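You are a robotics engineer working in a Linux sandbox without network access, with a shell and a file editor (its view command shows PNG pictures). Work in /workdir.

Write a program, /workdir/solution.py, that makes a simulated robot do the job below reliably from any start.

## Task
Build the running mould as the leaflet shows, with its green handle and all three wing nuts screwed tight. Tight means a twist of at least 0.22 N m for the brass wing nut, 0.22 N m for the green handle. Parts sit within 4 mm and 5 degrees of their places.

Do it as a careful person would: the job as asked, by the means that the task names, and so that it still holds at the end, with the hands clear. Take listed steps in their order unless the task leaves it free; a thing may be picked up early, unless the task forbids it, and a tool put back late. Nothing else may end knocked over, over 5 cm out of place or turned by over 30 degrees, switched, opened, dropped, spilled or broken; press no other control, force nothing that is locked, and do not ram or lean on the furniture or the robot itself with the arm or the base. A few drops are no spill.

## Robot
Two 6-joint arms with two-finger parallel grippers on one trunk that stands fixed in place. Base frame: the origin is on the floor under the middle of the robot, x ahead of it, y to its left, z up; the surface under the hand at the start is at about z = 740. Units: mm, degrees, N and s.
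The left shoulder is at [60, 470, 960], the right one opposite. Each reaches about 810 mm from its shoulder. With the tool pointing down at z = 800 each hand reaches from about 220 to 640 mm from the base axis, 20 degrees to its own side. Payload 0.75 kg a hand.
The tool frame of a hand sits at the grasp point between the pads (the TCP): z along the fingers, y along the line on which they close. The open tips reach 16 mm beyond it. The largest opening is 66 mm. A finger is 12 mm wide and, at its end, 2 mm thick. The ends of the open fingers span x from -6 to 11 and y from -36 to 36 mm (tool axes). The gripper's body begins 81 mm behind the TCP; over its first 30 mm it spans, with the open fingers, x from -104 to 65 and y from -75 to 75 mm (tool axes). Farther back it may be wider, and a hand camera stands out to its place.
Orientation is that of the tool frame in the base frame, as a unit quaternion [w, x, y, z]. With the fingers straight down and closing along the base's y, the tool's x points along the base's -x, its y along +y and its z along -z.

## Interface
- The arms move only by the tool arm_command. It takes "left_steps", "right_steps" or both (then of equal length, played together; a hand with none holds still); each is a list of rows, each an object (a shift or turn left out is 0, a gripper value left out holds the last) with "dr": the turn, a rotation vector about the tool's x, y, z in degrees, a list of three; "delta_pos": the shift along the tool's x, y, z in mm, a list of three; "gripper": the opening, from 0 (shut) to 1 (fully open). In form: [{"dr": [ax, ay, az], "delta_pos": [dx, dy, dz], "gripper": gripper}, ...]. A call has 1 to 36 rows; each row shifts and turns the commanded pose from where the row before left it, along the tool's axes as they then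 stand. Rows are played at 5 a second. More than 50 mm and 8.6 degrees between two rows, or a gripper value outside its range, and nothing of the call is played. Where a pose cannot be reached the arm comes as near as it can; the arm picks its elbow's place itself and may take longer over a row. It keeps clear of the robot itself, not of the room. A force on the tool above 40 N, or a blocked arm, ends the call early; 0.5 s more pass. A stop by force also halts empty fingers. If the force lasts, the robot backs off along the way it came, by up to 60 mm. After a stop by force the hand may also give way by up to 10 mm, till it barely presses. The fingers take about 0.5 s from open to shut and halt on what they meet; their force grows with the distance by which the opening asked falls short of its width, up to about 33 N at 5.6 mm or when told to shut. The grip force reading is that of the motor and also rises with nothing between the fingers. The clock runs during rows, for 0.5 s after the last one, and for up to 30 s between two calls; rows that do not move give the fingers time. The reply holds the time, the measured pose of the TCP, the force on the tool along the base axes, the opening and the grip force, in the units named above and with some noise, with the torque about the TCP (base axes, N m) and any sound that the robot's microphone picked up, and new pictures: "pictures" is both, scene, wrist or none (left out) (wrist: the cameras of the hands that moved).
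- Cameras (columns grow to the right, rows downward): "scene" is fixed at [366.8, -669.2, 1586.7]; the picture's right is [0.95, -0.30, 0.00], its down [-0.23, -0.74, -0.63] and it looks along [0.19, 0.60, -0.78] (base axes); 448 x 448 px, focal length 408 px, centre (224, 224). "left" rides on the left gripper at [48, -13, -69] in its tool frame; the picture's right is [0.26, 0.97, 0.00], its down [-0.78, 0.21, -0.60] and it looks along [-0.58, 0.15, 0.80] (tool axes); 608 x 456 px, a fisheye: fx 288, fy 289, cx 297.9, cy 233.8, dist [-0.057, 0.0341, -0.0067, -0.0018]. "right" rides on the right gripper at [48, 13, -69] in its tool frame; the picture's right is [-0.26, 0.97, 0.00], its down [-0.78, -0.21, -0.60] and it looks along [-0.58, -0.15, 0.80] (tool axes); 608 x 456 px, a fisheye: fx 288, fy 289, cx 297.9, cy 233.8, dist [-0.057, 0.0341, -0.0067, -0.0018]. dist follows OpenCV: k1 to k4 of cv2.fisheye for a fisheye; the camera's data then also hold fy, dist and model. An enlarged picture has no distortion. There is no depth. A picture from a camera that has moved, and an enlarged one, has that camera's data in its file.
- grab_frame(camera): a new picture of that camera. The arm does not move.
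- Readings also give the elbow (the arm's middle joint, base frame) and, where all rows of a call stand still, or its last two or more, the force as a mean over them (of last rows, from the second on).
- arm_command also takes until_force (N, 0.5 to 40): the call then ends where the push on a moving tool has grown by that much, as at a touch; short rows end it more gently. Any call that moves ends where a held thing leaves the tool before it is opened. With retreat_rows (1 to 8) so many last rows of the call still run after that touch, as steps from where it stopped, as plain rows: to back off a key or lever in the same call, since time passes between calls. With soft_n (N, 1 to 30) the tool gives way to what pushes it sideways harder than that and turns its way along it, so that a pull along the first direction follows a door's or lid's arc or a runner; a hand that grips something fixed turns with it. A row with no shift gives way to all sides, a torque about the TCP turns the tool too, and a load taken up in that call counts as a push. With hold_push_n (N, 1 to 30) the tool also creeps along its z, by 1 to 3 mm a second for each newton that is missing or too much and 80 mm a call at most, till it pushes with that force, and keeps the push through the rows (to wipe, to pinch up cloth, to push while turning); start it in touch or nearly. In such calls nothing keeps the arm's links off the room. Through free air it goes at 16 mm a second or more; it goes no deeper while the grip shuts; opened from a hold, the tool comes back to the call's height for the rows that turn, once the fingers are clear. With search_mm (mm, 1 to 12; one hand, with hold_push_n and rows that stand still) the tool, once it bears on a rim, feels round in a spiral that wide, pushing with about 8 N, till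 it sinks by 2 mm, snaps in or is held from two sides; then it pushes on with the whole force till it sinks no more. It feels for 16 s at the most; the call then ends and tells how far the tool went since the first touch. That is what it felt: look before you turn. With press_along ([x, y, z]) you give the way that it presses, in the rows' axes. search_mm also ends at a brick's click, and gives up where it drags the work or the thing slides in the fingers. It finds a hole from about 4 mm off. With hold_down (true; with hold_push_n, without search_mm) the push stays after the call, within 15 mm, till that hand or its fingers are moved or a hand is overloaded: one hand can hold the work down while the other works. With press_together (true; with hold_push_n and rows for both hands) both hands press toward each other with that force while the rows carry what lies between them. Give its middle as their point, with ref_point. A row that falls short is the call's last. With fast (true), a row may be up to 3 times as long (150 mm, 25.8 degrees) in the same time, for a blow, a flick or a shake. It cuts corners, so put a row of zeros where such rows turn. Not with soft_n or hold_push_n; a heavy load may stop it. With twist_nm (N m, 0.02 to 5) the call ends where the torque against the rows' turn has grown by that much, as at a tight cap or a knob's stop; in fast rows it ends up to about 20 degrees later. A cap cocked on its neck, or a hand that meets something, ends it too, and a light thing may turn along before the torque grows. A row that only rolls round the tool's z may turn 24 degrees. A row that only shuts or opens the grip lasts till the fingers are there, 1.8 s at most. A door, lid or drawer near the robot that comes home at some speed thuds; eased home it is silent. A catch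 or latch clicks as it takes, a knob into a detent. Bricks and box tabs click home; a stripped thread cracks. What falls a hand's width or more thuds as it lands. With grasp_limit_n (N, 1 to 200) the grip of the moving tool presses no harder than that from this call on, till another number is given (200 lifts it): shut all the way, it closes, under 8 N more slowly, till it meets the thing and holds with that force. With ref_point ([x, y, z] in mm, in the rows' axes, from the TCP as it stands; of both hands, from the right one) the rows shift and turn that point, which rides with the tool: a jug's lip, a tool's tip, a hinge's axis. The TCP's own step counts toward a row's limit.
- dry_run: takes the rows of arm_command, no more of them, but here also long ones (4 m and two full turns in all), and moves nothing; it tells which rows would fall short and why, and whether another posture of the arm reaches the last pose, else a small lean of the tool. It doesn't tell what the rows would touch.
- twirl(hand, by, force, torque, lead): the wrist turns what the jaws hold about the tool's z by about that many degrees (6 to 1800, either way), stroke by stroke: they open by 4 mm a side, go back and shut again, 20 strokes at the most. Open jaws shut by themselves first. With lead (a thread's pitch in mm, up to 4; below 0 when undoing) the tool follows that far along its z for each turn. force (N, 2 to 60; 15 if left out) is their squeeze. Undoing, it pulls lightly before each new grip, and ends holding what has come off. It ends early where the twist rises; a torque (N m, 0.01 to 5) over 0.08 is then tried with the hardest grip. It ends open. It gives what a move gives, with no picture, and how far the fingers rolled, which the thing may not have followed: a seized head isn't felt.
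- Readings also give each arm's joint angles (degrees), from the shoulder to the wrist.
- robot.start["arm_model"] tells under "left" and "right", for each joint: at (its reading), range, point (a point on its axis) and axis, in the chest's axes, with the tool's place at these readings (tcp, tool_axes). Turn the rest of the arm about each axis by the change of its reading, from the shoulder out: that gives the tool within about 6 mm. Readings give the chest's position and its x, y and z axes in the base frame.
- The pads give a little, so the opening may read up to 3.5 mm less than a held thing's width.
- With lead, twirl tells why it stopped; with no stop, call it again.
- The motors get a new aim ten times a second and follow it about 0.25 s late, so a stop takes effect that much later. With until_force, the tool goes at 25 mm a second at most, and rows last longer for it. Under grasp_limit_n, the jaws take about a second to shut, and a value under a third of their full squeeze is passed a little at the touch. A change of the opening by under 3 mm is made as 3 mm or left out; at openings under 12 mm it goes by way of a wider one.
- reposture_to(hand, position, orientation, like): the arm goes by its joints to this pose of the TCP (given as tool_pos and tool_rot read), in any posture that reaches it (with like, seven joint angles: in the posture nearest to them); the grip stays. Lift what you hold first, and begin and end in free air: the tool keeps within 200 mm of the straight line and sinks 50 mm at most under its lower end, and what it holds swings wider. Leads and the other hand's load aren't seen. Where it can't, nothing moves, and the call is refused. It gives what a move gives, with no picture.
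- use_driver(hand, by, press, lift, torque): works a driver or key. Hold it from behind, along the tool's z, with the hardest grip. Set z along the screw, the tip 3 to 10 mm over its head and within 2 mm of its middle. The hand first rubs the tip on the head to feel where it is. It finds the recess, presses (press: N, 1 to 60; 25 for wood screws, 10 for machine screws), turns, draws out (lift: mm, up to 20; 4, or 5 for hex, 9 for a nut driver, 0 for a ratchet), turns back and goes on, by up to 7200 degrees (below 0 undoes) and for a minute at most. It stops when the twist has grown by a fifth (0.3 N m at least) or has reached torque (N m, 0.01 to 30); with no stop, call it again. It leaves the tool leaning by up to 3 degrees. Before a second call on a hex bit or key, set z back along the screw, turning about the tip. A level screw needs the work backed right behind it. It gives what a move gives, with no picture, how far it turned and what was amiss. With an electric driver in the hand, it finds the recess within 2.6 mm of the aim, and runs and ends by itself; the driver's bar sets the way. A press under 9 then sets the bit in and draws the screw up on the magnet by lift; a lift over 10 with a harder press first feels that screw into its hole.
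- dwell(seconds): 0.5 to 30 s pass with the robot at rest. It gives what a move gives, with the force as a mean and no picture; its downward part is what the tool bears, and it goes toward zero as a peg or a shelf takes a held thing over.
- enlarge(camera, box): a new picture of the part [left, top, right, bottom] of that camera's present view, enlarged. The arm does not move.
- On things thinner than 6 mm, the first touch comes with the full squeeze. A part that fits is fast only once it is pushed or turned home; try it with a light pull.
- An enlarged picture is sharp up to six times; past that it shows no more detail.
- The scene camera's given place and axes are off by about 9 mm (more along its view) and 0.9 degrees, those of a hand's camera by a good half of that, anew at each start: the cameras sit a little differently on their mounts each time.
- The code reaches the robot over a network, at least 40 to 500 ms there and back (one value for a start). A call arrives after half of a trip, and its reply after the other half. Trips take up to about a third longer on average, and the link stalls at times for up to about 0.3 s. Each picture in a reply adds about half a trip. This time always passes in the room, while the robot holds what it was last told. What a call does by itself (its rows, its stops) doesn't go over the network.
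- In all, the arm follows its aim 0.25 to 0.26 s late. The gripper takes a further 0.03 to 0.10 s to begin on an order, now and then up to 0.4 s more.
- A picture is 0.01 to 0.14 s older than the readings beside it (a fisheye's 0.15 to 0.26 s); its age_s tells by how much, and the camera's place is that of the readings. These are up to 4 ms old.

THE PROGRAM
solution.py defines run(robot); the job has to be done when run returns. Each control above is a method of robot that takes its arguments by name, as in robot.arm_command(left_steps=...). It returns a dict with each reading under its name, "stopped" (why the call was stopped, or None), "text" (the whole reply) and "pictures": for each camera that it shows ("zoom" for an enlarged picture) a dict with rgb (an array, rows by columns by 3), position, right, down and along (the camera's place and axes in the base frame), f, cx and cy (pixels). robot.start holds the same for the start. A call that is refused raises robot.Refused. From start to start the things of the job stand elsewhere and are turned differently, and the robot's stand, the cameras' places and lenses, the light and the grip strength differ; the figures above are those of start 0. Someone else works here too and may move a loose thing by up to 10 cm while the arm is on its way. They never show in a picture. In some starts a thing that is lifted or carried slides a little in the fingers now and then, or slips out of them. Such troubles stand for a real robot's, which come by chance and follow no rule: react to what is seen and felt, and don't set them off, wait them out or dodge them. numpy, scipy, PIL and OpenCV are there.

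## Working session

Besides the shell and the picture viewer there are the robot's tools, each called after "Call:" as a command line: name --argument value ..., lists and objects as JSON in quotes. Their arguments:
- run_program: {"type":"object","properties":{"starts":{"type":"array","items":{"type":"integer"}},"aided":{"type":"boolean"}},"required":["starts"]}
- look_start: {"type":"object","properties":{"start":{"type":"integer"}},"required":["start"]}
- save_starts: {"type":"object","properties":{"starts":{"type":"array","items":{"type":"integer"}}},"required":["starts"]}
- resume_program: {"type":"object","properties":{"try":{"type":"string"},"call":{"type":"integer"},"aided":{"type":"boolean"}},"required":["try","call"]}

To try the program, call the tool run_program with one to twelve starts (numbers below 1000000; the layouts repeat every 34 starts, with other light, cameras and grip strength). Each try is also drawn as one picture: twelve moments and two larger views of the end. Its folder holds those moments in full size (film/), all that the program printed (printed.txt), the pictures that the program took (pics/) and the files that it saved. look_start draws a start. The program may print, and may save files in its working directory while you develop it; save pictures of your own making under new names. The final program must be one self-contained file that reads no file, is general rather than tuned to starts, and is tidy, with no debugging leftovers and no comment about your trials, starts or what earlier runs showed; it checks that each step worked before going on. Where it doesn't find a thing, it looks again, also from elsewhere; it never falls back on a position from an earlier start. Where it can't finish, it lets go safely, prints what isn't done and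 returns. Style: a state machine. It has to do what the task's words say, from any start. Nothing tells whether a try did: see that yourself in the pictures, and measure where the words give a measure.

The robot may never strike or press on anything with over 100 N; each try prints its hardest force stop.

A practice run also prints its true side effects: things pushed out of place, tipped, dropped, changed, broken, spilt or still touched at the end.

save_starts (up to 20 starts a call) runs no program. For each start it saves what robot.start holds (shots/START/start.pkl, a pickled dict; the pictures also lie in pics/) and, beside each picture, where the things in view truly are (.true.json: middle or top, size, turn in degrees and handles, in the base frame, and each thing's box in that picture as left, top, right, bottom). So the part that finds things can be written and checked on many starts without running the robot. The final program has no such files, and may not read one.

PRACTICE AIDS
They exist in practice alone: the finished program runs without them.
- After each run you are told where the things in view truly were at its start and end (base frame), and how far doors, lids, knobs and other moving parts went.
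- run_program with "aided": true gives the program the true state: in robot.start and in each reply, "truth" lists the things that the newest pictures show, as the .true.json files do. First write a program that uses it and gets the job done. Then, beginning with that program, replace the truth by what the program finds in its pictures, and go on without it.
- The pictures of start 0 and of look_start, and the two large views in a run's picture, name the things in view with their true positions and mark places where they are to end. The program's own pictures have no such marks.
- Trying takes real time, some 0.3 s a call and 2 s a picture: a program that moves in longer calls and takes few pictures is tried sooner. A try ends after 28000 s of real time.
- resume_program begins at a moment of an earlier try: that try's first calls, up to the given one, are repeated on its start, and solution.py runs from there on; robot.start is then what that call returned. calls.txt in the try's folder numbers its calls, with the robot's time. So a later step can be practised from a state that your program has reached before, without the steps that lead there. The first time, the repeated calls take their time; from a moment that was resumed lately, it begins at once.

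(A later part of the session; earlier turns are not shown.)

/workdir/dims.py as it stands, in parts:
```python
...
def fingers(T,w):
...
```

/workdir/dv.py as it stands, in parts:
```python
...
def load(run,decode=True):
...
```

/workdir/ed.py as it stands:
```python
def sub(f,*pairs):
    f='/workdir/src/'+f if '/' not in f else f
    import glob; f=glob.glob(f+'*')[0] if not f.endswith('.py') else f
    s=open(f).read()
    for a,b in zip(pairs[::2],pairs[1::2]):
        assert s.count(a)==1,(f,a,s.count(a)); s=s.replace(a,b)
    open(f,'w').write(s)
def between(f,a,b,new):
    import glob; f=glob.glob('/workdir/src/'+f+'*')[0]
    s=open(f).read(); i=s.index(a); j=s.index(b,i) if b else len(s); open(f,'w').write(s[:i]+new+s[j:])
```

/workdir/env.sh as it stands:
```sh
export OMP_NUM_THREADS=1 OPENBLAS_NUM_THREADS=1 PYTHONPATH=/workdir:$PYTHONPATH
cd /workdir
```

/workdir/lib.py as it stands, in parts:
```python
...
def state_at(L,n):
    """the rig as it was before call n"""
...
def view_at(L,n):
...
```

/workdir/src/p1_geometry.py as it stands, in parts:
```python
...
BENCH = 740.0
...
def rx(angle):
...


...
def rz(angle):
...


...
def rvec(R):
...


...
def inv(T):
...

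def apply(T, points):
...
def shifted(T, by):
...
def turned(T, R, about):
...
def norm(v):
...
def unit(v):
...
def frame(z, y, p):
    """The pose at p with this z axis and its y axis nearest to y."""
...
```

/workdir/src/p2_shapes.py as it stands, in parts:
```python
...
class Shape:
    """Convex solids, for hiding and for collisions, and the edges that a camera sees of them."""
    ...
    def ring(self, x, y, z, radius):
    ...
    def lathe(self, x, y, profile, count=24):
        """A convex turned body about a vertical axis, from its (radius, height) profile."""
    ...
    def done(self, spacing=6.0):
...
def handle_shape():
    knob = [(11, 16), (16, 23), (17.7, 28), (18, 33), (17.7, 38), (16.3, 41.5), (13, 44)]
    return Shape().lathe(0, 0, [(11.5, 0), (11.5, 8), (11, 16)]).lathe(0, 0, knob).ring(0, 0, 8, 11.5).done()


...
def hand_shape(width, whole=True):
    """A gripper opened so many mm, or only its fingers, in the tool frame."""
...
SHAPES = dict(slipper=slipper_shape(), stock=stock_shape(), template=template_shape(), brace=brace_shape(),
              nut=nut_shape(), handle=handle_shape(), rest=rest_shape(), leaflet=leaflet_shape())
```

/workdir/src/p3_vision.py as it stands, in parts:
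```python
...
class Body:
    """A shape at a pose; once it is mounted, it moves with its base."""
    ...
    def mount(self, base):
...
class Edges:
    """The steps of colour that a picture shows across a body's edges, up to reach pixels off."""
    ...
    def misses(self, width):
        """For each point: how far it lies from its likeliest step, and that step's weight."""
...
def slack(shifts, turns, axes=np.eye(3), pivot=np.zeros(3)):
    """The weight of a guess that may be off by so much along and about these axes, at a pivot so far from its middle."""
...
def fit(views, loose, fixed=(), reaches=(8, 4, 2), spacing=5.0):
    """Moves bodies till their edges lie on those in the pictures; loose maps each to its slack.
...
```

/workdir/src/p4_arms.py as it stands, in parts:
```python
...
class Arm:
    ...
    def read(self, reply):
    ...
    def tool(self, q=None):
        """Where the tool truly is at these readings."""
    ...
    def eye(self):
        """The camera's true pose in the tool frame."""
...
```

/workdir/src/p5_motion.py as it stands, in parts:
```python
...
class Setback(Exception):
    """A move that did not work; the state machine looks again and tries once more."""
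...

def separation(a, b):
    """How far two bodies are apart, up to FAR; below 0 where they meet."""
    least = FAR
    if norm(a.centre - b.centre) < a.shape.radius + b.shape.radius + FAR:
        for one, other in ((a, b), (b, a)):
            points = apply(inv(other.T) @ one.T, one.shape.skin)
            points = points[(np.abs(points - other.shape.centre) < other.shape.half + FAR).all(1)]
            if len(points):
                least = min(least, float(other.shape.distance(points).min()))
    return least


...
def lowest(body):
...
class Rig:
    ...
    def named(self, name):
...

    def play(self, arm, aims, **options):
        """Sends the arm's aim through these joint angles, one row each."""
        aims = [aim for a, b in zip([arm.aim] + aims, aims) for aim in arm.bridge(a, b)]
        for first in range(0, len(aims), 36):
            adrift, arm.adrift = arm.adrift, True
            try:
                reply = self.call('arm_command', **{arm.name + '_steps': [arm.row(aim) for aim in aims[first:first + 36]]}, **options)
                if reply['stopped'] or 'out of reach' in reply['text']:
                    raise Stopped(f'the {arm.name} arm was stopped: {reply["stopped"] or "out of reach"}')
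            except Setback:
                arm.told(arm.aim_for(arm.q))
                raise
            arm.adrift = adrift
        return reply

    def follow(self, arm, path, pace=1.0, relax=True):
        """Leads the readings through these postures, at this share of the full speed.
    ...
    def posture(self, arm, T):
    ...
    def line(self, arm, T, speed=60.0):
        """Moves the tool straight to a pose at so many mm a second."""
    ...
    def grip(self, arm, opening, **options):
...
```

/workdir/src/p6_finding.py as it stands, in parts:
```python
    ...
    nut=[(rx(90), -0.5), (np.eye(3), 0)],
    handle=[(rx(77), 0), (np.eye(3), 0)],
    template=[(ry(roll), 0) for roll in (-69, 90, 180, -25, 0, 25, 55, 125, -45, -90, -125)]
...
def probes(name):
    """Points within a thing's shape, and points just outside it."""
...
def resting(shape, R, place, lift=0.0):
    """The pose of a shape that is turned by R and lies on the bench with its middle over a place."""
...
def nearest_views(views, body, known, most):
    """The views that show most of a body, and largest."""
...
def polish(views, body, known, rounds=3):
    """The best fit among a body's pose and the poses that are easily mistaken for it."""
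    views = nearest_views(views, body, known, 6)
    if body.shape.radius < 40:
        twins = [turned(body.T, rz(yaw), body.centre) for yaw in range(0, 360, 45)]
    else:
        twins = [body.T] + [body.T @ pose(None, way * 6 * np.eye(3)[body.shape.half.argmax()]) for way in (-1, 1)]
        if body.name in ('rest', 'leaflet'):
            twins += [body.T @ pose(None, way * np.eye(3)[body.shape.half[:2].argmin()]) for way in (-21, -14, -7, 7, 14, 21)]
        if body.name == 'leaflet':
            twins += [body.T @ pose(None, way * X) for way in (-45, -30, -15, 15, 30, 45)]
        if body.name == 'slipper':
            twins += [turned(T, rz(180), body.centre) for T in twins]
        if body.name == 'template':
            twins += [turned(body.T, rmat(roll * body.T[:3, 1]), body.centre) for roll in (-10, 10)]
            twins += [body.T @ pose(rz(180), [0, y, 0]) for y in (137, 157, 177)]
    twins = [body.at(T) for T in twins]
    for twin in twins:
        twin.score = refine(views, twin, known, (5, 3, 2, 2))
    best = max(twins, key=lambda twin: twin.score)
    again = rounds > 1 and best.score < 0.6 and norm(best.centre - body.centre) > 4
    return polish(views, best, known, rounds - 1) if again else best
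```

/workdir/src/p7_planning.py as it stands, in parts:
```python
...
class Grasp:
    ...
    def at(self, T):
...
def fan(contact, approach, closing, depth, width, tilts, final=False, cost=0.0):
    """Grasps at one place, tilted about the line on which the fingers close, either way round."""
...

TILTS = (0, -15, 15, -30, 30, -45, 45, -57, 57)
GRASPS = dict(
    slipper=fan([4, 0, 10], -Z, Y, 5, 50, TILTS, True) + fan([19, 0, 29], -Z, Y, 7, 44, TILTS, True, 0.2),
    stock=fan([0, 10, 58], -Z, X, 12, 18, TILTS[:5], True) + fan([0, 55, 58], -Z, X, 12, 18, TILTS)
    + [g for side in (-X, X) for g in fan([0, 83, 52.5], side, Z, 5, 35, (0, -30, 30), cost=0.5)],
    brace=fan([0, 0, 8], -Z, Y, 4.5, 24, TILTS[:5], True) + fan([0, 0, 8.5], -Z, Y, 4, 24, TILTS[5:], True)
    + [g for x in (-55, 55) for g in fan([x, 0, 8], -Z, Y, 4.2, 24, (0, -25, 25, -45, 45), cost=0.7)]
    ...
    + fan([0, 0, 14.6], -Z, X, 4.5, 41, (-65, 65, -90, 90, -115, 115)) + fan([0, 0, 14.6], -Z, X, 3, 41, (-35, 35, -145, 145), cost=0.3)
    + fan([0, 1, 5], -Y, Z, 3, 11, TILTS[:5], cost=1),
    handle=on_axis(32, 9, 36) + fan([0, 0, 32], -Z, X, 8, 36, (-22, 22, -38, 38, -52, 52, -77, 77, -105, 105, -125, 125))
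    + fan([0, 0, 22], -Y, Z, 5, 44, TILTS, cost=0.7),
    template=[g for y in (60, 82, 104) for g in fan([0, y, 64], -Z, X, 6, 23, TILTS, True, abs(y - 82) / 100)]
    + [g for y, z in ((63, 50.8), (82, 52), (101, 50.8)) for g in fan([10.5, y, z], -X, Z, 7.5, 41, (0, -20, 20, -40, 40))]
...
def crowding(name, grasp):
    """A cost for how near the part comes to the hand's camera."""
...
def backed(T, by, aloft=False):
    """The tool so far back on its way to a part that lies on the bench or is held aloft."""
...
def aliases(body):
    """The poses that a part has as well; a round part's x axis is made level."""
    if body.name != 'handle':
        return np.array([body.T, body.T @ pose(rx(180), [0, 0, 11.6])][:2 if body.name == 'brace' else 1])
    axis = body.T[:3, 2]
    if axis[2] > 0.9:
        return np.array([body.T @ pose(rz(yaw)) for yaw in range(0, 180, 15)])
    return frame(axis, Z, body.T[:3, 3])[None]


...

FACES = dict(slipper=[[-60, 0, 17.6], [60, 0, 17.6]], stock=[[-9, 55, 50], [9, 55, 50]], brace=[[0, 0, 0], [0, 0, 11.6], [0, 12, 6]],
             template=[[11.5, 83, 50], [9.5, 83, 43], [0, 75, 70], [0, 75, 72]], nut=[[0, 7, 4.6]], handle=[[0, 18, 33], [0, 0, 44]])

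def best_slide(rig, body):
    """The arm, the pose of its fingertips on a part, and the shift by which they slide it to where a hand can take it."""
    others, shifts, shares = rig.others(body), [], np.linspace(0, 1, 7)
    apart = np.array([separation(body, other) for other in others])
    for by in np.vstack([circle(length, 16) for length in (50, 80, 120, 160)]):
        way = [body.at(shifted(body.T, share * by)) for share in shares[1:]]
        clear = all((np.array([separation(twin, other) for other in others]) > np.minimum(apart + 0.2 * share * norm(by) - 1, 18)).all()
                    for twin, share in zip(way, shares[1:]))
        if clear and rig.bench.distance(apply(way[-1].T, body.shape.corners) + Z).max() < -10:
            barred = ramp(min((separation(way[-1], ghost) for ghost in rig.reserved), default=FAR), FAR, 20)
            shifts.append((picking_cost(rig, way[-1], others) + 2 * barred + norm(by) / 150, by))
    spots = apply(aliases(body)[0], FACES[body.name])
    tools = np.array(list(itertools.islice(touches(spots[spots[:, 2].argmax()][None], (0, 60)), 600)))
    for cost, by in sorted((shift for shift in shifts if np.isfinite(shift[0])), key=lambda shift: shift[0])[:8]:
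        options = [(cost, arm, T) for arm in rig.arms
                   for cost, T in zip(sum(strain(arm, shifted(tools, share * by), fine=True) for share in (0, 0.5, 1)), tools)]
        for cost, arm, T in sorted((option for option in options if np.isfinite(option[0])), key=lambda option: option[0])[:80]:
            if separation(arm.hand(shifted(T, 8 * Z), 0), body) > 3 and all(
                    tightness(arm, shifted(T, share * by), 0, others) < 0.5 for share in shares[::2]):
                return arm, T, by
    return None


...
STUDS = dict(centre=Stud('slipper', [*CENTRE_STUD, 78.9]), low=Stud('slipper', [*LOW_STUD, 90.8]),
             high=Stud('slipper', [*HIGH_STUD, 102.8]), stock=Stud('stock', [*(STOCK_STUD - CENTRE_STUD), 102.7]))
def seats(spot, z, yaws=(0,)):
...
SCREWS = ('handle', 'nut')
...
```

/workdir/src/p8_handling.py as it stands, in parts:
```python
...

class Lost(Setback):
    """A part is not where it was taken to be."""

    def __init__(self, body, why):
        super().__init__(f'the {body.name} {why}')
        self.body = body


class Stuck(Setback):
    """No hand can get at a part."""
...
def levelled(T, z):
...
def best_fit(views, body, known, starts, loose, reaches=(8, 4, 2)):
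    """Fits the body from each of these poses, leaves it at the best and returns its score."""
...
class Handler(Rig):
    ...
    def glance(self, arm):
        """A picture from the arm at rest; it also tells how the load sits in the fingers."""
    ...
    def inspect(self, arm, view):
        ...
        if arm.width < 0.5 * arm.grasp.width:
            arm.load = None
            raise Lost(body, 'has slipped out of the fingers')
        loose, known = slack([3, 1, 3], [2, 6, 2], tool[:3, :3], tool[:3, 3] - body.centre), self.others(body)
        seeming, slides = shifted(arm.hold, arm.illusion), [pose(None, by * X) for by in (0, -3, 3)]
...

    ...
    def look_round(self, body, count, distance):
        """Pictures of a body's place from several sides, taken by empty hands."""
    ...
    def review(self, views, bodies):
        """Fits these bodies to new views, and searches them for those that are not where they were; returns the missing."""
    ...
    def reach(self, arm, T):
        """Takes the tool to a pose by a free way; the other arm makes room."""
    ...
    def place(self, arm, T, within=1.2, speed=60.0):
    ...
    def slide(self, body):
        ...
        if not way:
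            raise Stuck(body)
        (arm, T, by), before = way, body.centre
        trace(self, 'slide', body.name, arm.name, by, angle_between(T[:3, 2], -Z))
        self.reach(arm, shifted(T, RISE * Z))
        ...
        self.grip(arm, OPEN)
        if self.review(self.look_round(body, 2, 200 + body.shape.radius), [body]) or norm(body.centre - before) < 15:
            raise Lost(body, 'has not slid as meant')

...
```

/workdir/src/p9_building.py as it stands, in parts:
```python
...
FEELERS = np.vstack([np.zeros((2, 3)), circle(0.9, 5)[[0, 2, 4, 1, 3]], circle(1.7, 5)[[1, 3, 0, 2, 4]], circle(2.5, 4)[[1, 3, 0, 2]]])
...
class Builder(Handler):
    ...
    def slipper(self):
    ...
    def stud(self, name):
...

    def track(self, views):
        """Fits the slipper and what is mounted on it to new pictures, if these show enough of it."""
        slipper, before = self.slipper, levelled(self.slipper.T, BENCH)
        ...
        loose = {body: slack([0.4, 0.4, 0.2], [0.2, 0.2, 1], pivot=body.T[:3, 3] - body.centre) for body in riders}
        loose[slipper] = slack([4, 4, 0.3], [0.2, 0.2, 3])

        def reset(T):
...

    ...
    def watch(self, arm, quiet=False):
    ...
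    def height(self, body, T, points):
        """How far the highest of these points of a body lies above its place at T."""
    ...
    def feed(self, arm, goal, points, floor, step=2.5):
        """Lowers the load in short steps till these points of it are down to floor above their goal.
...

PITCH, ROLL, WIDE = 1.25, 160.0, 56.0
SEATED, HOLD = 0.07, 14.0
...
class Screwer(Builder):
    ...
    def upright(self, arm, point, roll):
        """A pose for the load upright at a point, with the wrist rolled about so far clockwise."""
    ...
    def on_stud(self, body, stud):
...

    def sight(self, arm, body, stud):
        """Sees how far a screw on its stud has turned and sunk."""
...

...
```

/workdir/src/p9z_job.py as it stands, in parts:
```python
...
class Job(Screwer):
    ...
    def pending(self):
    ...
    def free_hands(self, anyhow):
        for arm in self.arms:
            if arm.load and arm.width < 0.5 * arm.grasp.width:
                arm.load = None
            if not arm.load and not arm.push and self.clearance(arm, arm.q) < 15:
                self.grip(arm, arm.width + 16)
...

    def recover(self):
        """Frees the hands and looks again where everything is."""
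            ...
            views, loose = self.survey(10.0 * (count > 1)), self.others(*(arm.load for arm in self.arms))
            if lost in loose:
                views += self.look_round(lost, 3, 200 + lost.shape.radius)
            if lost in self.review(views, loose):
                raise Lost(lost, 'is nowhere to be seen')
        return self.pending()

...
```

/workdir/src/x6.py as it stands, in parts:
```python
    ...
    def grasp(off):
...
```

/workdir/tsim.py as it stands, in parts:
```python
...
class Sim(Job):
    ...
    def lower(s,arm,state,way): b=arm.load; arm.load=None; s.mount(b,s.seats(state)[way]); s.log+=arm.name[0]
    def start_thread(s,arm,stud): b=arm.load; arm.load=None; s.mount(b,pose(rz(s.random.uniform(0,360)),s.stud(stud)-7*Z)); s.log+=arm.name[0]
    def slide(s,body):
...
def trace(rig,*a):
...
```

View /workdir/tmp/a.png

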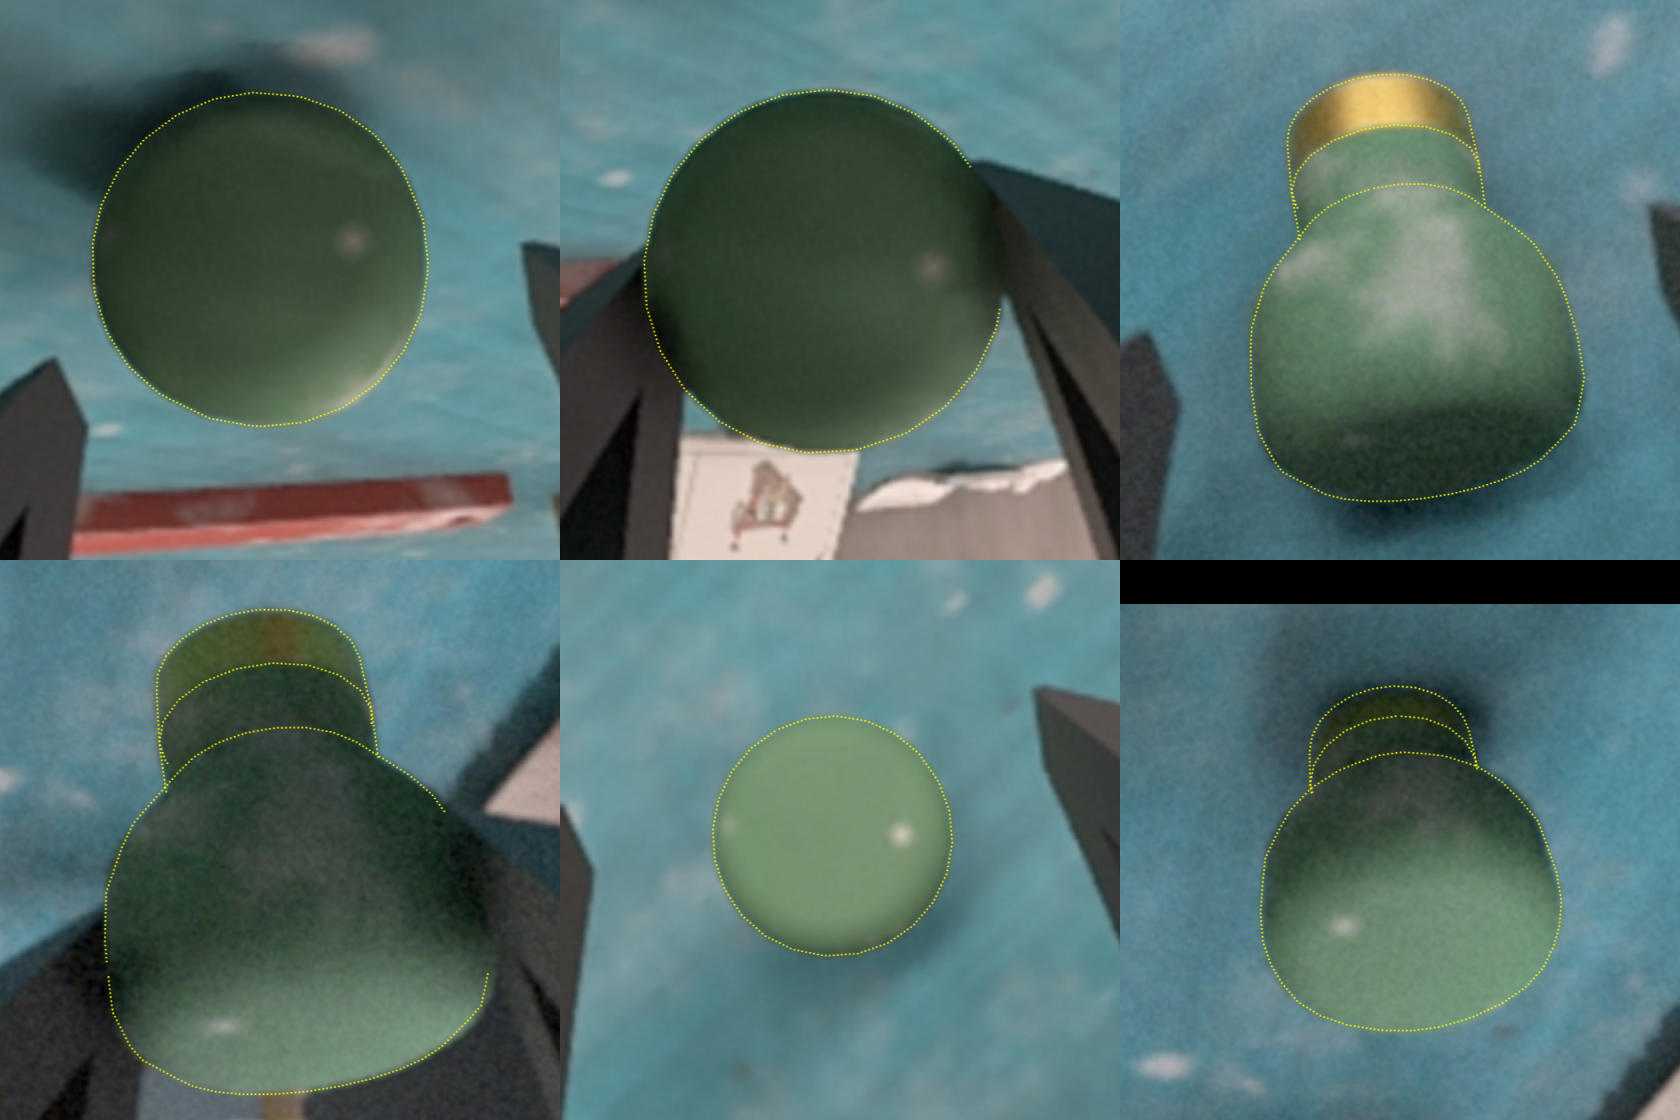

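```bash
. /workdir/env.sh; cd /workdir; cat > t_h3.py <<'E'
from lib import *
data=[]
for run,ns in (('038_start3',(353,356,371,375,378)),('038_start17',(361,365,386,392,396)),('038_start8',(402,406,424,429,433)),('038_start0',())):
    L=dv.load(run,False)
    for n in ns:
        d=[d for d in L if d['_n']==n][0]
        for p in d['pictures'].values(): p['rgb']=cv2.imdecode(p['rgb'],1)
        v,rig=view_at(L,n); rig=state_at(L,n+1); b=rig.named('handle')[0]
        data.append((v,b.T))
def shape(r,hs=(23,28,33,36,39,41.5,44)):
    knob=[(11,16)]+list(zip(r,hs))
    return Shape().lathe(0, 0, [(11.5, 0), (11.5, 8), (11, 16)]).lathe(0, 0, knob).ring(0, 0, 8, 11.5).done()
def cost(r,show=False):
    s=shape(r); tot=[]
    for v,T in data:
        up=T[2,2]>0.9
        T0=levelled(T,BENCH) if up else resting(s,frame(T[:3,2],Z,T[:3,3])[:3,:3],apply(T,s.centre))
        b=Body('handle',s,T0)
        sc=fit([v],{b:slack([5,5,0.01],[0.01,0.01,10]) if up else slack([5,5,0.1],[2,2,10])},[],(6,3,2))
        e=Edges(v,b,[b],2,2.0); m,w=e.misses(0.7); tot.append(w.sum()/len(w))
        if show:
            c=b.at(b.T); fit([v],{c:slack([5,5,3],[4,4,10])},[],(6,3,2,2)); print(up,round(tot[-1],2),(c.centre-b.centre))
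    return np.mean(tot)
r=np.array([16,17.7,18,17.85,17.3,16.3,13.]); print(cost(r,True))
best=cost(r)
for step in (0.4,0.2,0.1):
  for rep in range(2):
    for i in range(len(r)):
        for s in (1,-1):
            while True:
                q=r.copy(); q[i]+=s*step*(3 if i==6 else 1); c=cost(q)
                if c>best+1e-4: best,r=c,q
                else: break
    print(step,r,best,flush=True)
cost(r,True)
E
timeout 550 python t_h3.py
```

```text
False 0.43 [-0.58 -1.27  1.42]
False 0.31 [-0.51 -1.32  1.53]
True 0.42 [ 0.77 -0.3   3.1 ]
True 0.31 [-0.13 -0.39  2.58]
True 0.32 [-0.36 -0.61  2.32]
True 0.48 [ 0.42 -0.32 -0.77]
True 0.45 [ 0.09 -0.04 -0.01]
True 0.35 [ 1.73 -0.28  2.94]
True 0.45 [0.13 0.7  0.59]
True 0.29 [0.6  0.5  2.21]
False 0.4 [ 0.43 -0.13  1.81]
False 0.37 [ 0.44 -0.18  1.3 ]
True 0.3 [ 0.37 -1.16  2.27]
True 0.35 [1.22 1.11 2.92]
True 0.36 [0.39 0.68 2.05]
0.3721086437650165
0.4 [16.   18.5  18.8  18.25 17.7  16.7  14.2 ] 0.5195766948686259
0.4 [16.4  18.5  18.   18.25 17.7  16.7  14.2 ] 0.567944113095159
0.2 [16.4  18.5  18.   18.25 17.9  16.7  14.2 ] 0.5842022869353154
0.2 [16.6  18.3  18.   18.05 17.9  16.9  14.2 ] 0.6297291694810283
0.1 [16.9  18.1  18.   17.95 17.9  17.   14.2 ] 0.6641564868993342
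0.1 [16.9  18.1  18.   17.95 17.9  17.   14.2 ] 0.6641564868993342
False 0.69 [ 0.07  0.04 -0.03]
False 0.71 [-0.06 -0.19  0.  ]
True 0.86 [-0.14  0.08  0.51]
True 0.67 [-0.21 -0.19  0.03]
True 0.64 [ 0.1   0.08 -0.28]
True 0.74 [-0.09  0.27  0.43]
True 0.73 [-0.01  0.1   0.08]
True 0.72 [ 0.16 -0.18  0.07]
True 0.67 [ 0.18 -0.21 -0.37]
True 0.68 [-0.13 -0.08 -0.29]
False 0.53 [ 0.02 -0.01  0.06]
False 0.51 [-0.05  0.   -0.12]
True 0.47 [-0.11 -0.01  0.01]
True 0.72 [-0.12  0.08 -0.09]
True 0.6 [-0.28 -0.28 -0.69]
```

```bash
. /workdir/env.sh; cd /workdir; python - <<'E'
s=open('t_h3.py').read()
a=s.index('def shape'); b=s.index('def cost')
s=s[:a]+'''def shape(r):
    knob=[(r[0],r[1]),(r[2],r[3]),(r[10],r[4]),(r[10],r[5]),(r[6],r[7]),(r[8],44)]
    return Shape().lathe(0, 0, [(r[9], 0), (r[9], r[11]), (r[0], r[1])]).lathe(0, 0, knob).ring(0, 0, r[11], r[9]).done()
'''+s[b:]
s=s.replace("r=np.array([16,17.7,18,17.85,17.3,16.3,13.]); print(cost(r,True))","r=np.array([11,16,16.9,23,27,39,17,41.5,14.2,11.5,18,8.])").replace("(3 if i==6 else 1)","[1,2,1,2,3,2,1,1,2,0.5,0.3,1][i]")
open('t_h3.py','w').write(s)
E
timeout 570 python t_h3.py
```

```text
0.4 [11.  16.  16.5 23.  27.  39.  17.  41.5 14.2 11.7 18.   8. ] 0.6760769649234005
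0.4 [11.  16.  16.5 23.  27.  39.  17.  41.5 14.2 11.7 18.   8. ] 0.6760769649234005
0.2 [11.  16.  16.5 23.4 27.  38.6 17.  41.5 14.2 11.7 18.   8. ] 0.6816131326099517
0.2 [10.8 16.  16.5 23.4 27.  38.6 17.  41.5 14.2 11.7 18.   8. ] 0.6823458500469678
0.1 [10.9 16.  16.6 23.4 27.  38.6 17.  41.4 14.  11.7 18.   8. ] 0.6844831289180693
0.1 [10.9  16.   16.6  23.4  26.7  38.6  17.   41.4  14.   11.7  17.97  8.  ] 0.688806572773903
False 0.69 [ 0.11  0.13 -0.15]
False 0.75 [ 0.1  -0.2   0.02]
True 0.85 [0.05 0.1  0.55]
True 0.7 [-0.13 -0.21  0.07]
True 0.73 [ 0.05  0.01 -0.11]
True 0.76 [-0.14  0.22  0.41]
True 0.76 [-0.02  0.1   0.19]
True 0.72 [ 0.11 -0.28  0.07]
True 0.67 [ 0.05 -0.14 -0.41]
True 0.73 [-0.07 -0.08 -0.2 ]
False 0.57 [-0.01  0.01 -0.07]
False 0.56 [-0.07  0.   -0.26]
True 0.54 [ 0.1  -0.37  0.37]
True 0.69 [-0.17  0.14 -0.11]
True 0.63 [-0.19 -0.19 -0.51]
```

```bash
. /workdir/env.sh; cd /workdir; python - <<'E'
from ed import *
sub('p2',"""    knob = [(11, 16), (16, 23), (17.7, 28), (18, 33), (17.7, 38), (16.3, 41.5), (13, 44)]
    return Shape().lathe(0, 0, [(11.5, 0), (11.5, 8), (11, 16)]).lathe(0, 0, knob).ring(0, 0, 8, 11.5).done()""",
"""    knob = [(10.9, 16), (16.6, 23.4), (18, 26.7), (18, 38.6), (17, 41.4), (14, 44)]
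    return Shape().lathe(0, 0, [(11.7, 0), (11.7, 8), (10.9, 16)]).lathe(0, 0, knob).ring(0, 0, 8, 11.7).done()""")
E
grep -n -i "handle" runs/038_start0/trace.txt | head -50; cat > t_h1.py <<'E'
from lib import *
L=dv.load('038_start0',False)
for d in L[126:142]:
    t={x['name']:x for x in d.get('truth') or []}
    print(d['_n'],d['_name'],d.get('right_width'),d.get('right_grip_force'),d.get('right_force'),t.get('green handle'),d.get('stopped'))
print(L[136]['text'][:1200])
E
python t_h1.py
```

```text
22:[120] handle rS(646,-146|t39) rD(500,-480|t38)
23:[125] confirm handle 0.65 [-1.06  0.73  1.42  0.45 -0.78 -0.13]
24:[130] confirm handle 0.82 [-0.27  0.11  0.06  0.21 -0.91  0.36]
27:[209] doubt handle 0.02 0.49 [ 11.93  21.7  -47.88  -1.35  -0.53 179.08]
29:[209] slide handle right [-80.   0.   0.] 43.92
30:[212] confirm handle 0.46 [-0.78  1.28  0.04 -0.01  0.09 -3.78]
33:[226] doubt handle 0.00 0.50 [138.71   3.51   1.22  -1.34   0.37 172.31]
103:[409] == HANDLE
104:[409] handle 
105:[409] slide handle right [-35.36 -35.36   0.  ] 49.08
106:[414] confirm handle 0.17 [-0.03  1.72  0.39 -0.63  0.18  3.95]
107:[414] Lost screw_on:2415>bring:1932>slide:1912>confirm:1722 : the handle is not where it was
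110:[492] doubt handle 0.27 0.66 [ -63.59    3.57   -0.51    2.23   -2.12 -178.56]
111:[492] == HANDLE
112:[492] handle 
113:[492] slide handle right [-30.61 -73.91   0.  ] 47.67
114:[495] confirm handle 0.59 [-0.58  0.19  0.9   0.35 -0.03  0.53]
117:[509] doubt handle 0.00 0.62 [29.9  66.37 -1.52  0.83 -1.58 -7.47]
118:[509] Lost screw_on:2415>bring:1932>slide:1922 : the handle has not slid as meant
121:[589] == HANDLE
122:[589] handle 
123:[589] slide handle right [-30.61 -73.91   0.  ] 47.67
124:[592] confirm handle 0.56 [ 0.25  0.6   0.36 -0.46 -0.1  -0.56]
127:[606] doubt handle 0.00 0.65 [28.36 65.87 -1.33  0.53 -0.98 -8.59]
128:[606] Lost screw_on:2415>bring:1932>slide:1922 : the handle has not slid as meant
126 arm_command 53.0 0.1 [-0.6, -0.1, -0.5] {'name': 'green handle', 'centre': [621.0, -153.0, 757.0], 'size': [36.0, 36.0, 44.0], 'yaw': 7.0, 'tilt': 77, 'foot_top_z': [734.0, 779.0]} None
127 arm_command 53.0 0.1 [-2.7, -2.7, -0.8] {'name': 'green handle', 'centre': [621.0, -153.0, 757.0], 'size': [36.0, 36.0, 44.0], 'yaw': 7.0, 'tilt': 77, 'foot_top_z': [734.0, 779.0]} None
128 arm_command 53.0 0.0 [-1.2, -0.8, -0.4] {'name': 'green handle', 'centre': [621.0, -153.0, 757.0], 'size': [36.0, 36.0, 44.0], 'yaw': 7.0, 'tilt': 77, 'foot_top_z': [734.0, 779.0]} None
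129 arm_command 53.0 0.1 [-1.0, -0.6, 0.3] {'name': 'green handle', 'centre': [621.0, -153.0, 757.0], 'size': [36.0, 36.0, 44.0], 'yaw': 7.0, 'tilt': 77, 'foot_top_z': [734.0, 779.0]} None
130 grab_frame None None None {'name': 'green handle', 'centre': [621.0, -153.0, 757.0], 'size': [36.0, 36.0, 44.0], 'yaw': 7.0, 'tilt': 77, 'foot_top_z': [734.0, 779.0]} None
131 arm_command 53.0 0.0 [-3.2, -2.5, -0.4] {'name': 'green handle', 'centre': [621.0, -153.0, 757.0], 'size': [36.0, 36.0, 44.0], 'yaw': 7.0, 'tilt': 77, 'foot_top_z': [734.0, 779.0]} None
132 arm_command 53.0 0.1 [0.6, 0.9, -0.8] {'name': 'green handle', 'centre': [621.0, -153.0, 757.0], 'size': [36.0, 36.0, 44.0], 'yaw': 7.0, 'tilt': 77, 'foot_top_z': [734.0, 779.0]} None
133 arm_command 53.0 0.0 [-0.2, -0.2, -0.3] {'name': 'green handle', 'centre': [621.0, -153.0, 757.0], 'size': [36.0, 36.0, 44.0], 'yaw': 7.0, 'tilt': 77, 'foot_top_z': [734.0, 779.0]} None
134 arm_command 53.0 0.1 [-0.3, -0.4, -0.5] {'name': 'green handle', 'centre': [621.0, -153.0, 757.0], 'size': [36.0, 36.0, 44.0], 'yaw': 7.0, 'tilt': 77, 'foot_top_z': [734.0, 779.0]} None
135 arm_command 34.4 32.6 [2.3, 1.2, -0.5] {'name': 'green handle', 'centre': [621.0, -151.0, 757.0], 'size': [36.0, 36.0, 44.0], 'yaw': 17.0, 'tilt': 77, 'foot_top_z': [734.0, 780.0]} None
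136 arm_command 0.0 17.8 [0.9, 1.5, -0.5] {'name': 'green handle', 'centre': [680.0, -147.0, 758.0], 'size': [36.0, 36.0, 44.0], 'yaw': -51.0, 'tilt': 85, 'foot_top_z': [736.0, 781.0]} stopped in row 7 (right hand): the held thing left the tool; the commanded pose is now the measured one
137 arm_command 16.0 0.1 [-0.3, -1.3, -0.2] {'name': 'green handle', 'centre': [674.0, -122.0, 758.0], 'size': [36.0, 36.0, 44.0], 'yaw': -91.0, 'tilt': 98, 'foot_top_z': [737.0, 780.0]} None
138 arm_command 16.0 0.0 [4.3, 3.2, -0.4] {'name': 'green handle', 'centre': [674.0, -122.0, 758.0], 'size': [36.0, 36.0, 44.0], 'yaw': -91.0, 'tilt': 98, 'foot_top_z': [737.0, 780.0]} None
139 arm_command 16.0 0.2 [3.5, 2.8, -0.5] {'name': 'green handle', 'centre': [674.0, -122.0, 758.0], 'size': [36.0, 36.0, 44.0], 'yaw': -91.0, 'tilt': 98, 'foot_top_z': [737.0, 780.0]} None
140 reposture_to 16.0 0.2 [-1.1, -0.8, -0.9] {'name': 'green handle', 'centre': [674.0, -122.0, 758.0], 'size': [36.0, 36.0, 44.0], 'yaw': -91.0, 'tilt': 98, 'foot_top_z': [737.0, 780.0]} None
141 arm_command 16.0 0.1 [-1.4, 0.9, -0.7] {'name': 'green handle', 'centre': [674.0, -122.0, 758.0], 'size': [36.0, 36.0, 44.0], 'yaw': -91.0, 'tilt': 98, 'foot_top_z': [737.0, 780.0]} None
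t: 310.7
left_tool_pos: [227.5, 566.6, 1068.2]
left_tool_rot: [0.045, -0.259, 0.965, 0.011]
left_force: [1.7, -0.8, 1.1]
left_wrist_torque: [0.01, 0.02, 0.08]
left_width: 60.6
left_grip_force: 0.0
left_joint angles: [-30.0, -35.1, 0.0, 119.9, 0.1, 90.0, 0.1]
left_elbow: [-47.1, 408.0, 1240.1]
right_tool_pos: [611.5, -157.0, 812.4]
right_tool_rot: [0.348, -0.061, 0.936, 0.011]
right_force: [0.9, 1.5, -0.5]
right_wrist_torque: [-0.08, 0.01, -0.03]
right_width: 0.0
right_grip_force: 17.8
right_joint angles: [35.5, 47.5, 0.0, 73.6, -42.3, 29.0, 60.2]
right_elbow: [272.9, -318.1, 1119.0]
right joints allow a turn about the tool's z of: [110.0, -230.0]
chest position: [-0.0, 0.1, 960.1]
chest axes: [[1.0, 0.0, 0.0], [0.0, 1.0, 0.0], [0.0, 0.0, 1.0]]
stopped in row 7 (right hand): the held thing left the tool; the commanded pose is now the measured one
```

```bash
. /workdir/env.sh; cd /workdir; python - <<'E'
from ed import *
# Lost moves to p5
sub('p8','''class Lost(Setback):
    """A part is not where it was taken to be."""

    def __init__(self, body, why):
        super().__init__(f'the {body.name} {why}')
        self.body = body


''','','''            arm.load = None
            raise Lost(body, 'has slipped out of the fingers')
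''','''            raise self.dropped(arm)
''')
sub('p5','''def separation(a, b):''','''class Lost(Setback):
    """A part is not where it was taken to be."""

    def __init__(self, body, why):
        super().__init__(f'the {body.name} {why}')
        self.body = body


def separation(a, b):''',
'''                if reply['stopped'] or 'out of reach' in reply['text']:
''','''                if arm.load and 'left the tool' in (reply['stopped'] or ''):
                    raise self.dropped(arm)
                if reply['stopped'] or 'out of reach' in reply['text']:
''',
'''    def play(self, arm, aims, **options):''','''    def dropped(self, arm):
        """The setback of a load that has gone; till it is found, it is taken to lie right below."""
        body, arm.load = arm.load, None
        body.T = shifted(body.T, -lowest(body) * Z)
        return Lost(body, 'has slipped out of the fingers')

    def play(self, arm, aims, **options):''')
sub('p6',"handle=[(rx(77), 0), (np.eye(3), 0)],","handle=[(rx(77), 0), (np.eye(3), 0), (rx(180), 0)],",
"""        twins = [turned(body.T, rz(yaw), body.centre) for yaw in range(0, 360, 45)]
""","""        twins = [turned(body.T, rz(yaw), apply(body.T, probes(body.name)[0]).mean(0)) for yaw in range(0, 360, 45)]
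""")
sub('p7',"""    + fan([0, 1, 5], -Y, Z, 3, 11, TILTS[:5], cost=1),""","""    + fan([0, 1, 5], -Y, Z, 3, 11, TILTS[:5], cost=1)
    + [g for side in (-1, 1) for g in fan([13.5 * side, 0, 10.5], -Y, unit([side, 0, -1]), 4, 10, SLANTS, cost=1.5)],""",
"""    + fan([0, 0, 22], -Y, Z, 5, 44, TILTS, cost=0.7),""","""    + fan([0, 0, 22], -Y, Z, 5, 44, TILTS, cost=0.7)
    + [g for side in (-1, 1) for g in fan([1.7 * side, 0, 30.2], -Y, unit([side, 0, 0.87]), 7, 38, SLANTS, cost=1.5)],""",
"TILTS = (0, -15, 15, -30, 30, -45, 45, -57, 57)\n","TILTS, SLANTS = (0, -15, 15, -30, 30, -45, 45, -57, 57), (-38, 38, -48, 48)\n",
"""    if axis[2] > 0.9:""","""    if abs(axis[2]) > 0.9:""",
", nut=[[0, 7, 4.6]], handle=[[0, 18, 33], [0, 0, 44]])",", nut=[[0, 7, 4.6]])",
"""    others, shifts, shares = rig.others(body), [], np.linspace(0, 1, 7)
""","""    if body.name not in FACES:
        return None
    others, shifts, shares = rig.others(body), [], np.linspace(0, 1, 7)
""",
"spots = apply(aliases(body)[0], FACES[body.name])","spots = apply(body.T, FACES[body.name])",
"brace=[[0, 0, 0], [0, 0, 11.6], [0, 12, 6]]","brace=[[0, 0, 0], [0, 0, 11.6], [0, 12, 6]]")
sub('p8',"""        (arm, T, by), before = way, body.centre
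""","""        (arm, T, by), before = way, body.centre
""","or norm(body.centre - before) < 15:","or (body.centre - before) @ unit(by) < 15:")
sub('p9_',"""    def track(self, views):
""","""    def track(self, views, aloft=False):
""","""        loose[slipper] = slack([4, 4, 0.3], [0.2, 0.2, 3])
""","""        loose[slipper] = slack([4, 4, 4], [2, 2, 3]) if aloft else slack([4, 4, 0.3], [0.2, 0.2, 3])
""")
between('p9_',"    def start_thread(","    def sight(",'''    def holds(self, arm, stud):
        """Pulls lightly at the load; tells whether the stud comes along with it."""
        start = arm.tool()
        self.line(arm, shifted(start, PULL * Z), 20)
        self.track([self.glance(arm)], True)
        apart = arm.load.T[2, 3] - apply(self.named(STUDS[stud].part)[0].T, STUDS[stud].top)[2]
        trace(self, 'pull', apart, arm.tool()[2, 3] - start[2, 3], self.slipper.T[2, 3] - BENCH, rvec(self.slipper.T)[:2])
        self.line(arm, start, 15)
        self.watch(arm)
        return apart < 0.5

    def start_thread(self, arm, stud):
        """Sets the load on a stud, turns it till its thread has taken, and opens the fingers."""
        body, foot = arm.load, np.zeros((1, 3))

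        def at(height, roll, off=0):
            return self.upright(arm, self.stud(stud) + off + height * Z, roll)

        def wind(height, first, last, off):
            rolls = np.linspace(first, last, 17)[1:]
            self.follow(arm, [self.posture(arm, at(height, roll, off) @ inv(arm.hold)) for roll in rolls], relax=False)
            self.watch(arm)

        self.reach(arm, at(25, -ROLL) @ inv(arm.hold))
        self.watch(arm)
        for off in FEELERS[:8]:
            self.place(arm, at(5, -ROLL, off) @ inv(arm.hold), 1.0, 30)
            self.watch(arm)
            rest = self.feed(arm, lambda: at(0, -ROLL, off), foot, -4)
            try:
                wind(rest - 3.5, -ROLL, ROLL, off)
                trace(self, 'thread', rest, self.height(body, at(0, ROLL), foot), arm.q[5], arm.width)
                taken = self.holds(arm, stud)
            except Setback as setback:
                arm.load = None
                raise Lost(body, f'was left on its stud: {setback}') from setback
            if taken:
                self.grip(arm, WIDE)
                arm.load = None
                return self.mount(body, self.on_stud(body, stud))
            wind(1, ROLL, -ROLL, off)
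        raise Setback(f'the thread of the {body.name} does not take')

''')
sub('p9_',"PITCH, ROLL, WIDE = 1.25, 160.0, 56.0","PITCH, ROLL, WIDE, PULL = 1.25, 160.0, 56.0, 7.0")
sub('p9z',"""            if arm.load and arm.width < 0.5 * arm.grasp.width:
                arm.load = None
""","""            if arm.load and arm.width < 0.5 * arm.grasp.width:
                self.dropped(arm)
""","""            if lost in loose:
                views += self.look_round(lost, 3, 200 + lost.shape.radius)
            if lost in self.review(views, loose):
""","""            if lost in loose:
                views += self.look_round(lost, 3, 200 + lost.shape.radius)
                self.try_place(views, lost)
            if lost in self.review(views, loose):
""","""    def recover(self):""",'''    def try_place(self, views, body):
        """Mounts a lost part if the views show it in its place or on its stud."""
        state = self.pending()
        if self.parts.get(state) is not body or body.base:
            return
        self.track(nearest_views(views, self.slipper, self.others(self.slipper), 4))
        places, screw = self.seats(state), body.name in SCREWS
        twin = body.at(shifted(places[0], 3 * screw * Z))
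        known = self.others(body)
        score = best_fit(nearest_views(views, twin, known, 4), twin, known, shifted(places, 3 * screw * Z), slack([1, 1, 3], [1, 1, 15]))
        off = twin.T[:3, 3] - places[0, :3, 3]
        trace(self, 'in place?', score, off)
        if score > 0.5 and norm(off[:2]) < 3 and off[2] < (7.5 if screw else 2.5):
            self.mount(body, twin.T)

    def recover(self):''')
E
python - <<'E'
from lib import *
print(probes('handle')[0].mean(0), probes('nut')[0].mean(0))
for n in GRASPS: print(n,len(GRASPS[n]))
for name,R in (('nut',rx(90)),('handle',rx(77))):
    b=Body(name,SHAPES[name],resting(SHAPES[name],R,np.array([400,0.])))
    for g in GRASPS[name][-16:]:
        T=b.T@g.T; h=Body('',hand_shape(round(g.opening)),T)
        print(name,T[:3,2],round(lowest(h),1),round(min(separation(h.at(backed(T,k)),b) for k in (0,10,20)),1),round(crowding(name,g),1))
E
```

```text
[ 1.11  0.35 25.45] [0.7  0.22 7.09]
slipper 36
stock 40
brace 50
nut 56
handle 60
template 134
nut [ 0.44  0.44 -0.79] 1.6 5.1 0.0
nut [ 0.44  0.44 -0.79] 1.6 5.1 0.0
nut [-0.44 -0.44 -0.79] 1.6 -0.4 0.0
nut [-0.44 -0.44 -0.79] 1.6 0.4 0.3
nut [ 0.53  0.53 -0.67] 1.4 4.9 0.0
nut [ 0.53  0.53 -0.67] -8.9 4.9 0.0
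nut [-0.53 -0.53 -0.67] -8.9 -2.4 0.0
nut [-0.53 -0.53 -0.67] 1.4 -1.8 0.2
nut [ 0.44 -0.44 -0.79] 1.6 0.4 0.3
nut [ 0.44 -0.44 -0.79] 1.6 -0.4 0.0
nut [-0.44  0.44 -0.79] 1.6 4.5 0.0
nut [-0.44  0.44 -0.79] 1.6 4.7 0.0
nut [ 0.53 -0.53 -0.67] 1.4 -1.8 0.2
nut [ 0.53 -0.53 -0.67] -8.9 -2.4 0.0
nut [-0.53  0.53 -0.67] -8.9 4.9 0.0
nut [-0.53  0.53 -0.67] 1.4 4.9 0.0
handle [-0.4   0.28 -0.87] 5.4 2.3 0.0
handle [-0.4   0.28 -0.87] 5.4 2.3 0.0
handle [ 0.4  -0.63 -0.66] -4.2 -0.6 0.0
handle [ 0.4  -0.63 -0.66] 5.4 -0.4 0.2
handle [-0.49  0.4  -0.78] 5.3 1.7 0.0
handle [-0.49  0.4  -0.78] 5.3 1.7 0.0
handle [ 0.49 -0.7  -0.53] -31.1 -1.2 0.0
handle [ 0.49 -0.7  -0.53] -1.4 -1.1 0.3
handle [-0.4  -0.63 -0.66] 5.4 -0.4 0.2
handle [-0.4  -0.63 -0.66] -4.2 -0.6 0.0
handle [ 0.4   0.28 -0.87] 5.4 2.3 0.0
handle [ 0.4   0.28 -0.87] 5.4 2.3 0.0
handle [-0.49 -0.7  -0.53] -1.4 -1.1 0.3
handle [-0.49 -0.7  -0.53] -31.1 -1.2 0.0
handle [ 0.49  0.4  -0.78] 5.3 1.7 0.0
handle [ 0.49  0.4  -0.78] 5.3 1.7 0.0
```

```bash
. /workdir/env.sh; cd /workdir; python - <<'E'
from ed import *
sub('p6',"""        twins = [turned(body.T, rz(yaw), apply(body.T, probes(body.name)[0]).mean(0)) for yaw in range(0, 360, 45)]
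""","""        pivot = apply(body.T, 31 * Z) if body.name == 'handle' else body.centre
        twins = [turned(body.T, rz(yaw), pivot) for yaw in range(0, 360, 45)]
""")
sub('p7',"""fan([13.5 * side, 0, 10.5], -Y, unit([side, 0, -1]), 4, 10, SLANTS, cost=1.5)],""","""fan([13.5 * side, 0, 10.5], -Y, unit([side, 0, -1]), 4, 10, (-38 * side, -48 * side), cost=1.5)],""",
"""    + [g for side in (-1, 1) for g in fan([1.7 * side, 0, 30.2], -Y, unit([side, 0, 0.87]), 7, 38, SLANTS, cost=1.5)],""",
"""    + [g for side in (-1, 1) for g in fan([1.7 * side, 0, 30.2], -Y, unit([side, 0, 0.87]), 7, 38, (38 * side, 48 * side), cost=1.5)]
    + [g for side in (-1, 1) for g in fan([0, 0, 32], -Y, unit([side, 0, 0.5]), 6, 39, (-35 * side, -42 * side), cost=1.5)],""",
"TILTS, SLANTS = (0, -15, 15, -30, 30, -45, 45, -57, 57), (-38, 38, -48, 48)\n","TILTS = (0, -15, 15, -30, 30, -45, 45, -57, 57)\n")
E
python - <<'E'
from lib import *
for name,R,k in (('nut',rx(90),8),('handle',rx(77),16)):
    b=Body(name,SHAPES[name],resting(SHAPES[name],R,np.array([400,0.])))
    for g in GRASPS[name][-k:]:
        T=b.T@g.T; h=Body('',hand_shape(round(g.opening)),T)
        w=[w for w in range(60,0,-1) if separation(Body('',hand_shape(w),T),b)<0]
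        print(name,T[:3,2],round(lowest(h),1),round(min(separation(h.at(backed(T,k)),b) for k in (0,10,20)),1),round(crowding(name,g),1),w[:1])
E
cat tall.sh tsim.py
```

```text
nut [-0.44 -0.44 -0.79] 1.6 -0.4 0.0 [50]
nut [-0.44 -0.44 -0.79] 1.6 0.4 0.3 [46]
nut [-0.53 -0.53 -0.67] -8.9 -2.4 0.0 [54]
nut [-0.53 -0.53 -0.67] 1.4 -1.8 0.2 [54]
nut [ 0.44 -0.44 -0.79] 1.6 0.4 0.3 [46]
nut [ 0.44 -0.44 -0.79] 1.6 -0.4 0.0 [50]
nut [ 0.53 -0.53 -0.67] 1.4 -1.8 0.2 [54]
nut [ 0.53 -0.53 -0.67] -8.9 -2.4 0.0 [54]
handle [-0.4   0.28 -0.87] 5.4 2.3 0.0 [48]
handle [-0.4   0.28 -0.87] 5.4 2.3 0.0 [48]
handle [-0.49  0.4  -0.78] 5.3 1.7 0.0 [50]
handle [-0.49  0.4  -0.78] 5.3 1.7 0.0 [50]
handle [ 0.4   0.28 -0.87] 5.4 2.3 0.0 [48]
handle [ 0.4   0.28 -0.87] 5.4 2.3 0.0 [48]
handle [ 0.49  0.4  -0.78] 5.3 1.7 0.0 [50]
handle [ 0.49  0.4  -0.78] 5.3 1.7 0.0 [50]
handle [ 0.26 -0.68 -0.68] 1.4 6.1 0.0 [39]
handle [ 0.26 -0.68 -0.68] 7.8 6.4 0.8 [38]
handle [ 0.3  -0.75 -0.59] -17.8 5.3 0.0 [42]
handle [ 0.3  -0.75 -0.59] 7.9 5.6 0.6 [40]
handle [-0.26 -0.68 -0.68] 7.8 6.4 0.8 [38]
handle [-0.26 -0.68 -0.68] 1.4 6.1 0.0 [39]
handle [-0.3  -0.75 -0.59] 7.9 5.6 0.6 [40]
handle [-0.3  -0.75 -0.59] -17.8 5.3 0.0 [42]
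. /workdir/env.sh
(timeout 1500 python tsim.py "n%2==0 and ${1:-True}" > tmp/s1 2>&1 & timeout 1500 python tsim.py "n%2==1 and ${1:-True}" > tmp/s2 2>&1; wait); cat tmp/s1 tmp/s2 | sort -n
"""kinematic dry run of the planning on the surveyed layouts"""
from lib import *
class Sim(Job):
    def pick(s,arm,body,grasp): arm.load,arm.hold,arm.grasp=body,inv(grasp.T),grasp; s.log+='p'
    def put(s,arm,T): arm.load.T=T; arm.load=None; s.log+='d'
    def hand_over(s,giver,T,taker,grasp): b=giver.load; b.T=T; giver.load=None; taker.load,taker.hold,taker.grasp=b,inv(grasp.T),grasp; s.log+='H'
    def bring(s,body,goals,costs=0.0,ghosts=(),aside=False):
        P=Plan(s,body,goals,costs,ghosts,aside)
        if not P.steps: s.slide(body); P=Plan(s,body,goals,costs,ghosts,aside)
        s.log+=f' {body.name[:2]}{"~" if aside else ""}{P.total:.0f}'
        if V: print(body.name,aside,round(P.total,1),show(P.steps))
        if not P.steps: raise Stuck(body)
        step=P.steps[-1]; s.log+=''.join('p-dH'[x.kind] for x in P.steps[:-1]).replace('dp','d').replace('HH','H')[1:]
        step.arm.load,step.arm.hold,step.arm.grasp=body,inv(step.grasp.T),step.grasp
        return step
    def put(s,arm,T): arm.load.T=T; arm.load=None
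    def lower(s,arm,state,way): b=arm.load; arm.load=None; s.mount(b,s.seats(state)[way]); s.log+=arm.name[0]
    def start_thread(s,arm,stud): b=arm.load; arm.load=None; s.mount(b,pose(rz(s.random.uniform(0,360)),s.stud(stud)-7*Z)); s.log+=arm.name[0]
    def slide(s,body):
        w=best_slide(s,body)
        if not w: raise Stuck(body)
        c=picking_cost(s,body,s.others(body)); body.T=shifted(body.T,w[2]); s.log+=f' SLIDE-{body.name[:2]}({c:.1f}>{picking_cost(s,body,s.others(body)):.1f},{norm(w[2]):.0f})'
    def run_down(s,*a): pass
    def tighten(s,state,body):
        c,arm,T,prop=s.team(state,body); s.log+=f'[{c:.1f}]'; return True
V='-v' in sys.argv
def trace(rig,*a):
    if a[0]=='site?': rig.log+=f'<{a[1][0]:.0f},{a[1][1]:.0f},{a[2]:.0f}:{a[3]:.0f}+{a[4]:.0f}>'
for run in RUNS:
    n=int(run.split('start')[1])
    if not eval(sys.argv[1]): continue
    t=time.time(); rig=rig_of(run); rig.__class__=Sim; rig.__dict__.update(site=None,trouble=None,parts={},finished={State.SURVEY},setbacks=collections.Counter(),log='')
    for a in rig.arms: a.push=0.0
    try:
        rig.prepare(); rig.set_slipper(); rig.log+=' |'
        for st,p in PLACES.items():
            if p.stud: (rig.screw_on if p.part in SCREWS else rig.put_on)(st)
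    except Setback as e:
        rig.log+=f' !!! {e}'
        if p.part=='nut':
            b=rig.part(st); P=Plan(rig,b,rig.seats(st)); print(st,b.T[:3,3],b.T[2,2],rig.seats(st)[0,:3,3])
            for k in (0,1): print(k,[f'{P.cost[k,P.kind==kind].min():.1f}' for kind in range(4)],len(P.checked), [round(float(tightness(rig.arms[k],T@GRASPS['nut'][0].T,58,rig.others(b))),1) for T in rig.seats(st)])
    print(n,f'{time.time()-t:.0f}s',rig.site[:2,3].round(),round(azimuth(rig.site[:3,0])),rig.log,flush=True)
```

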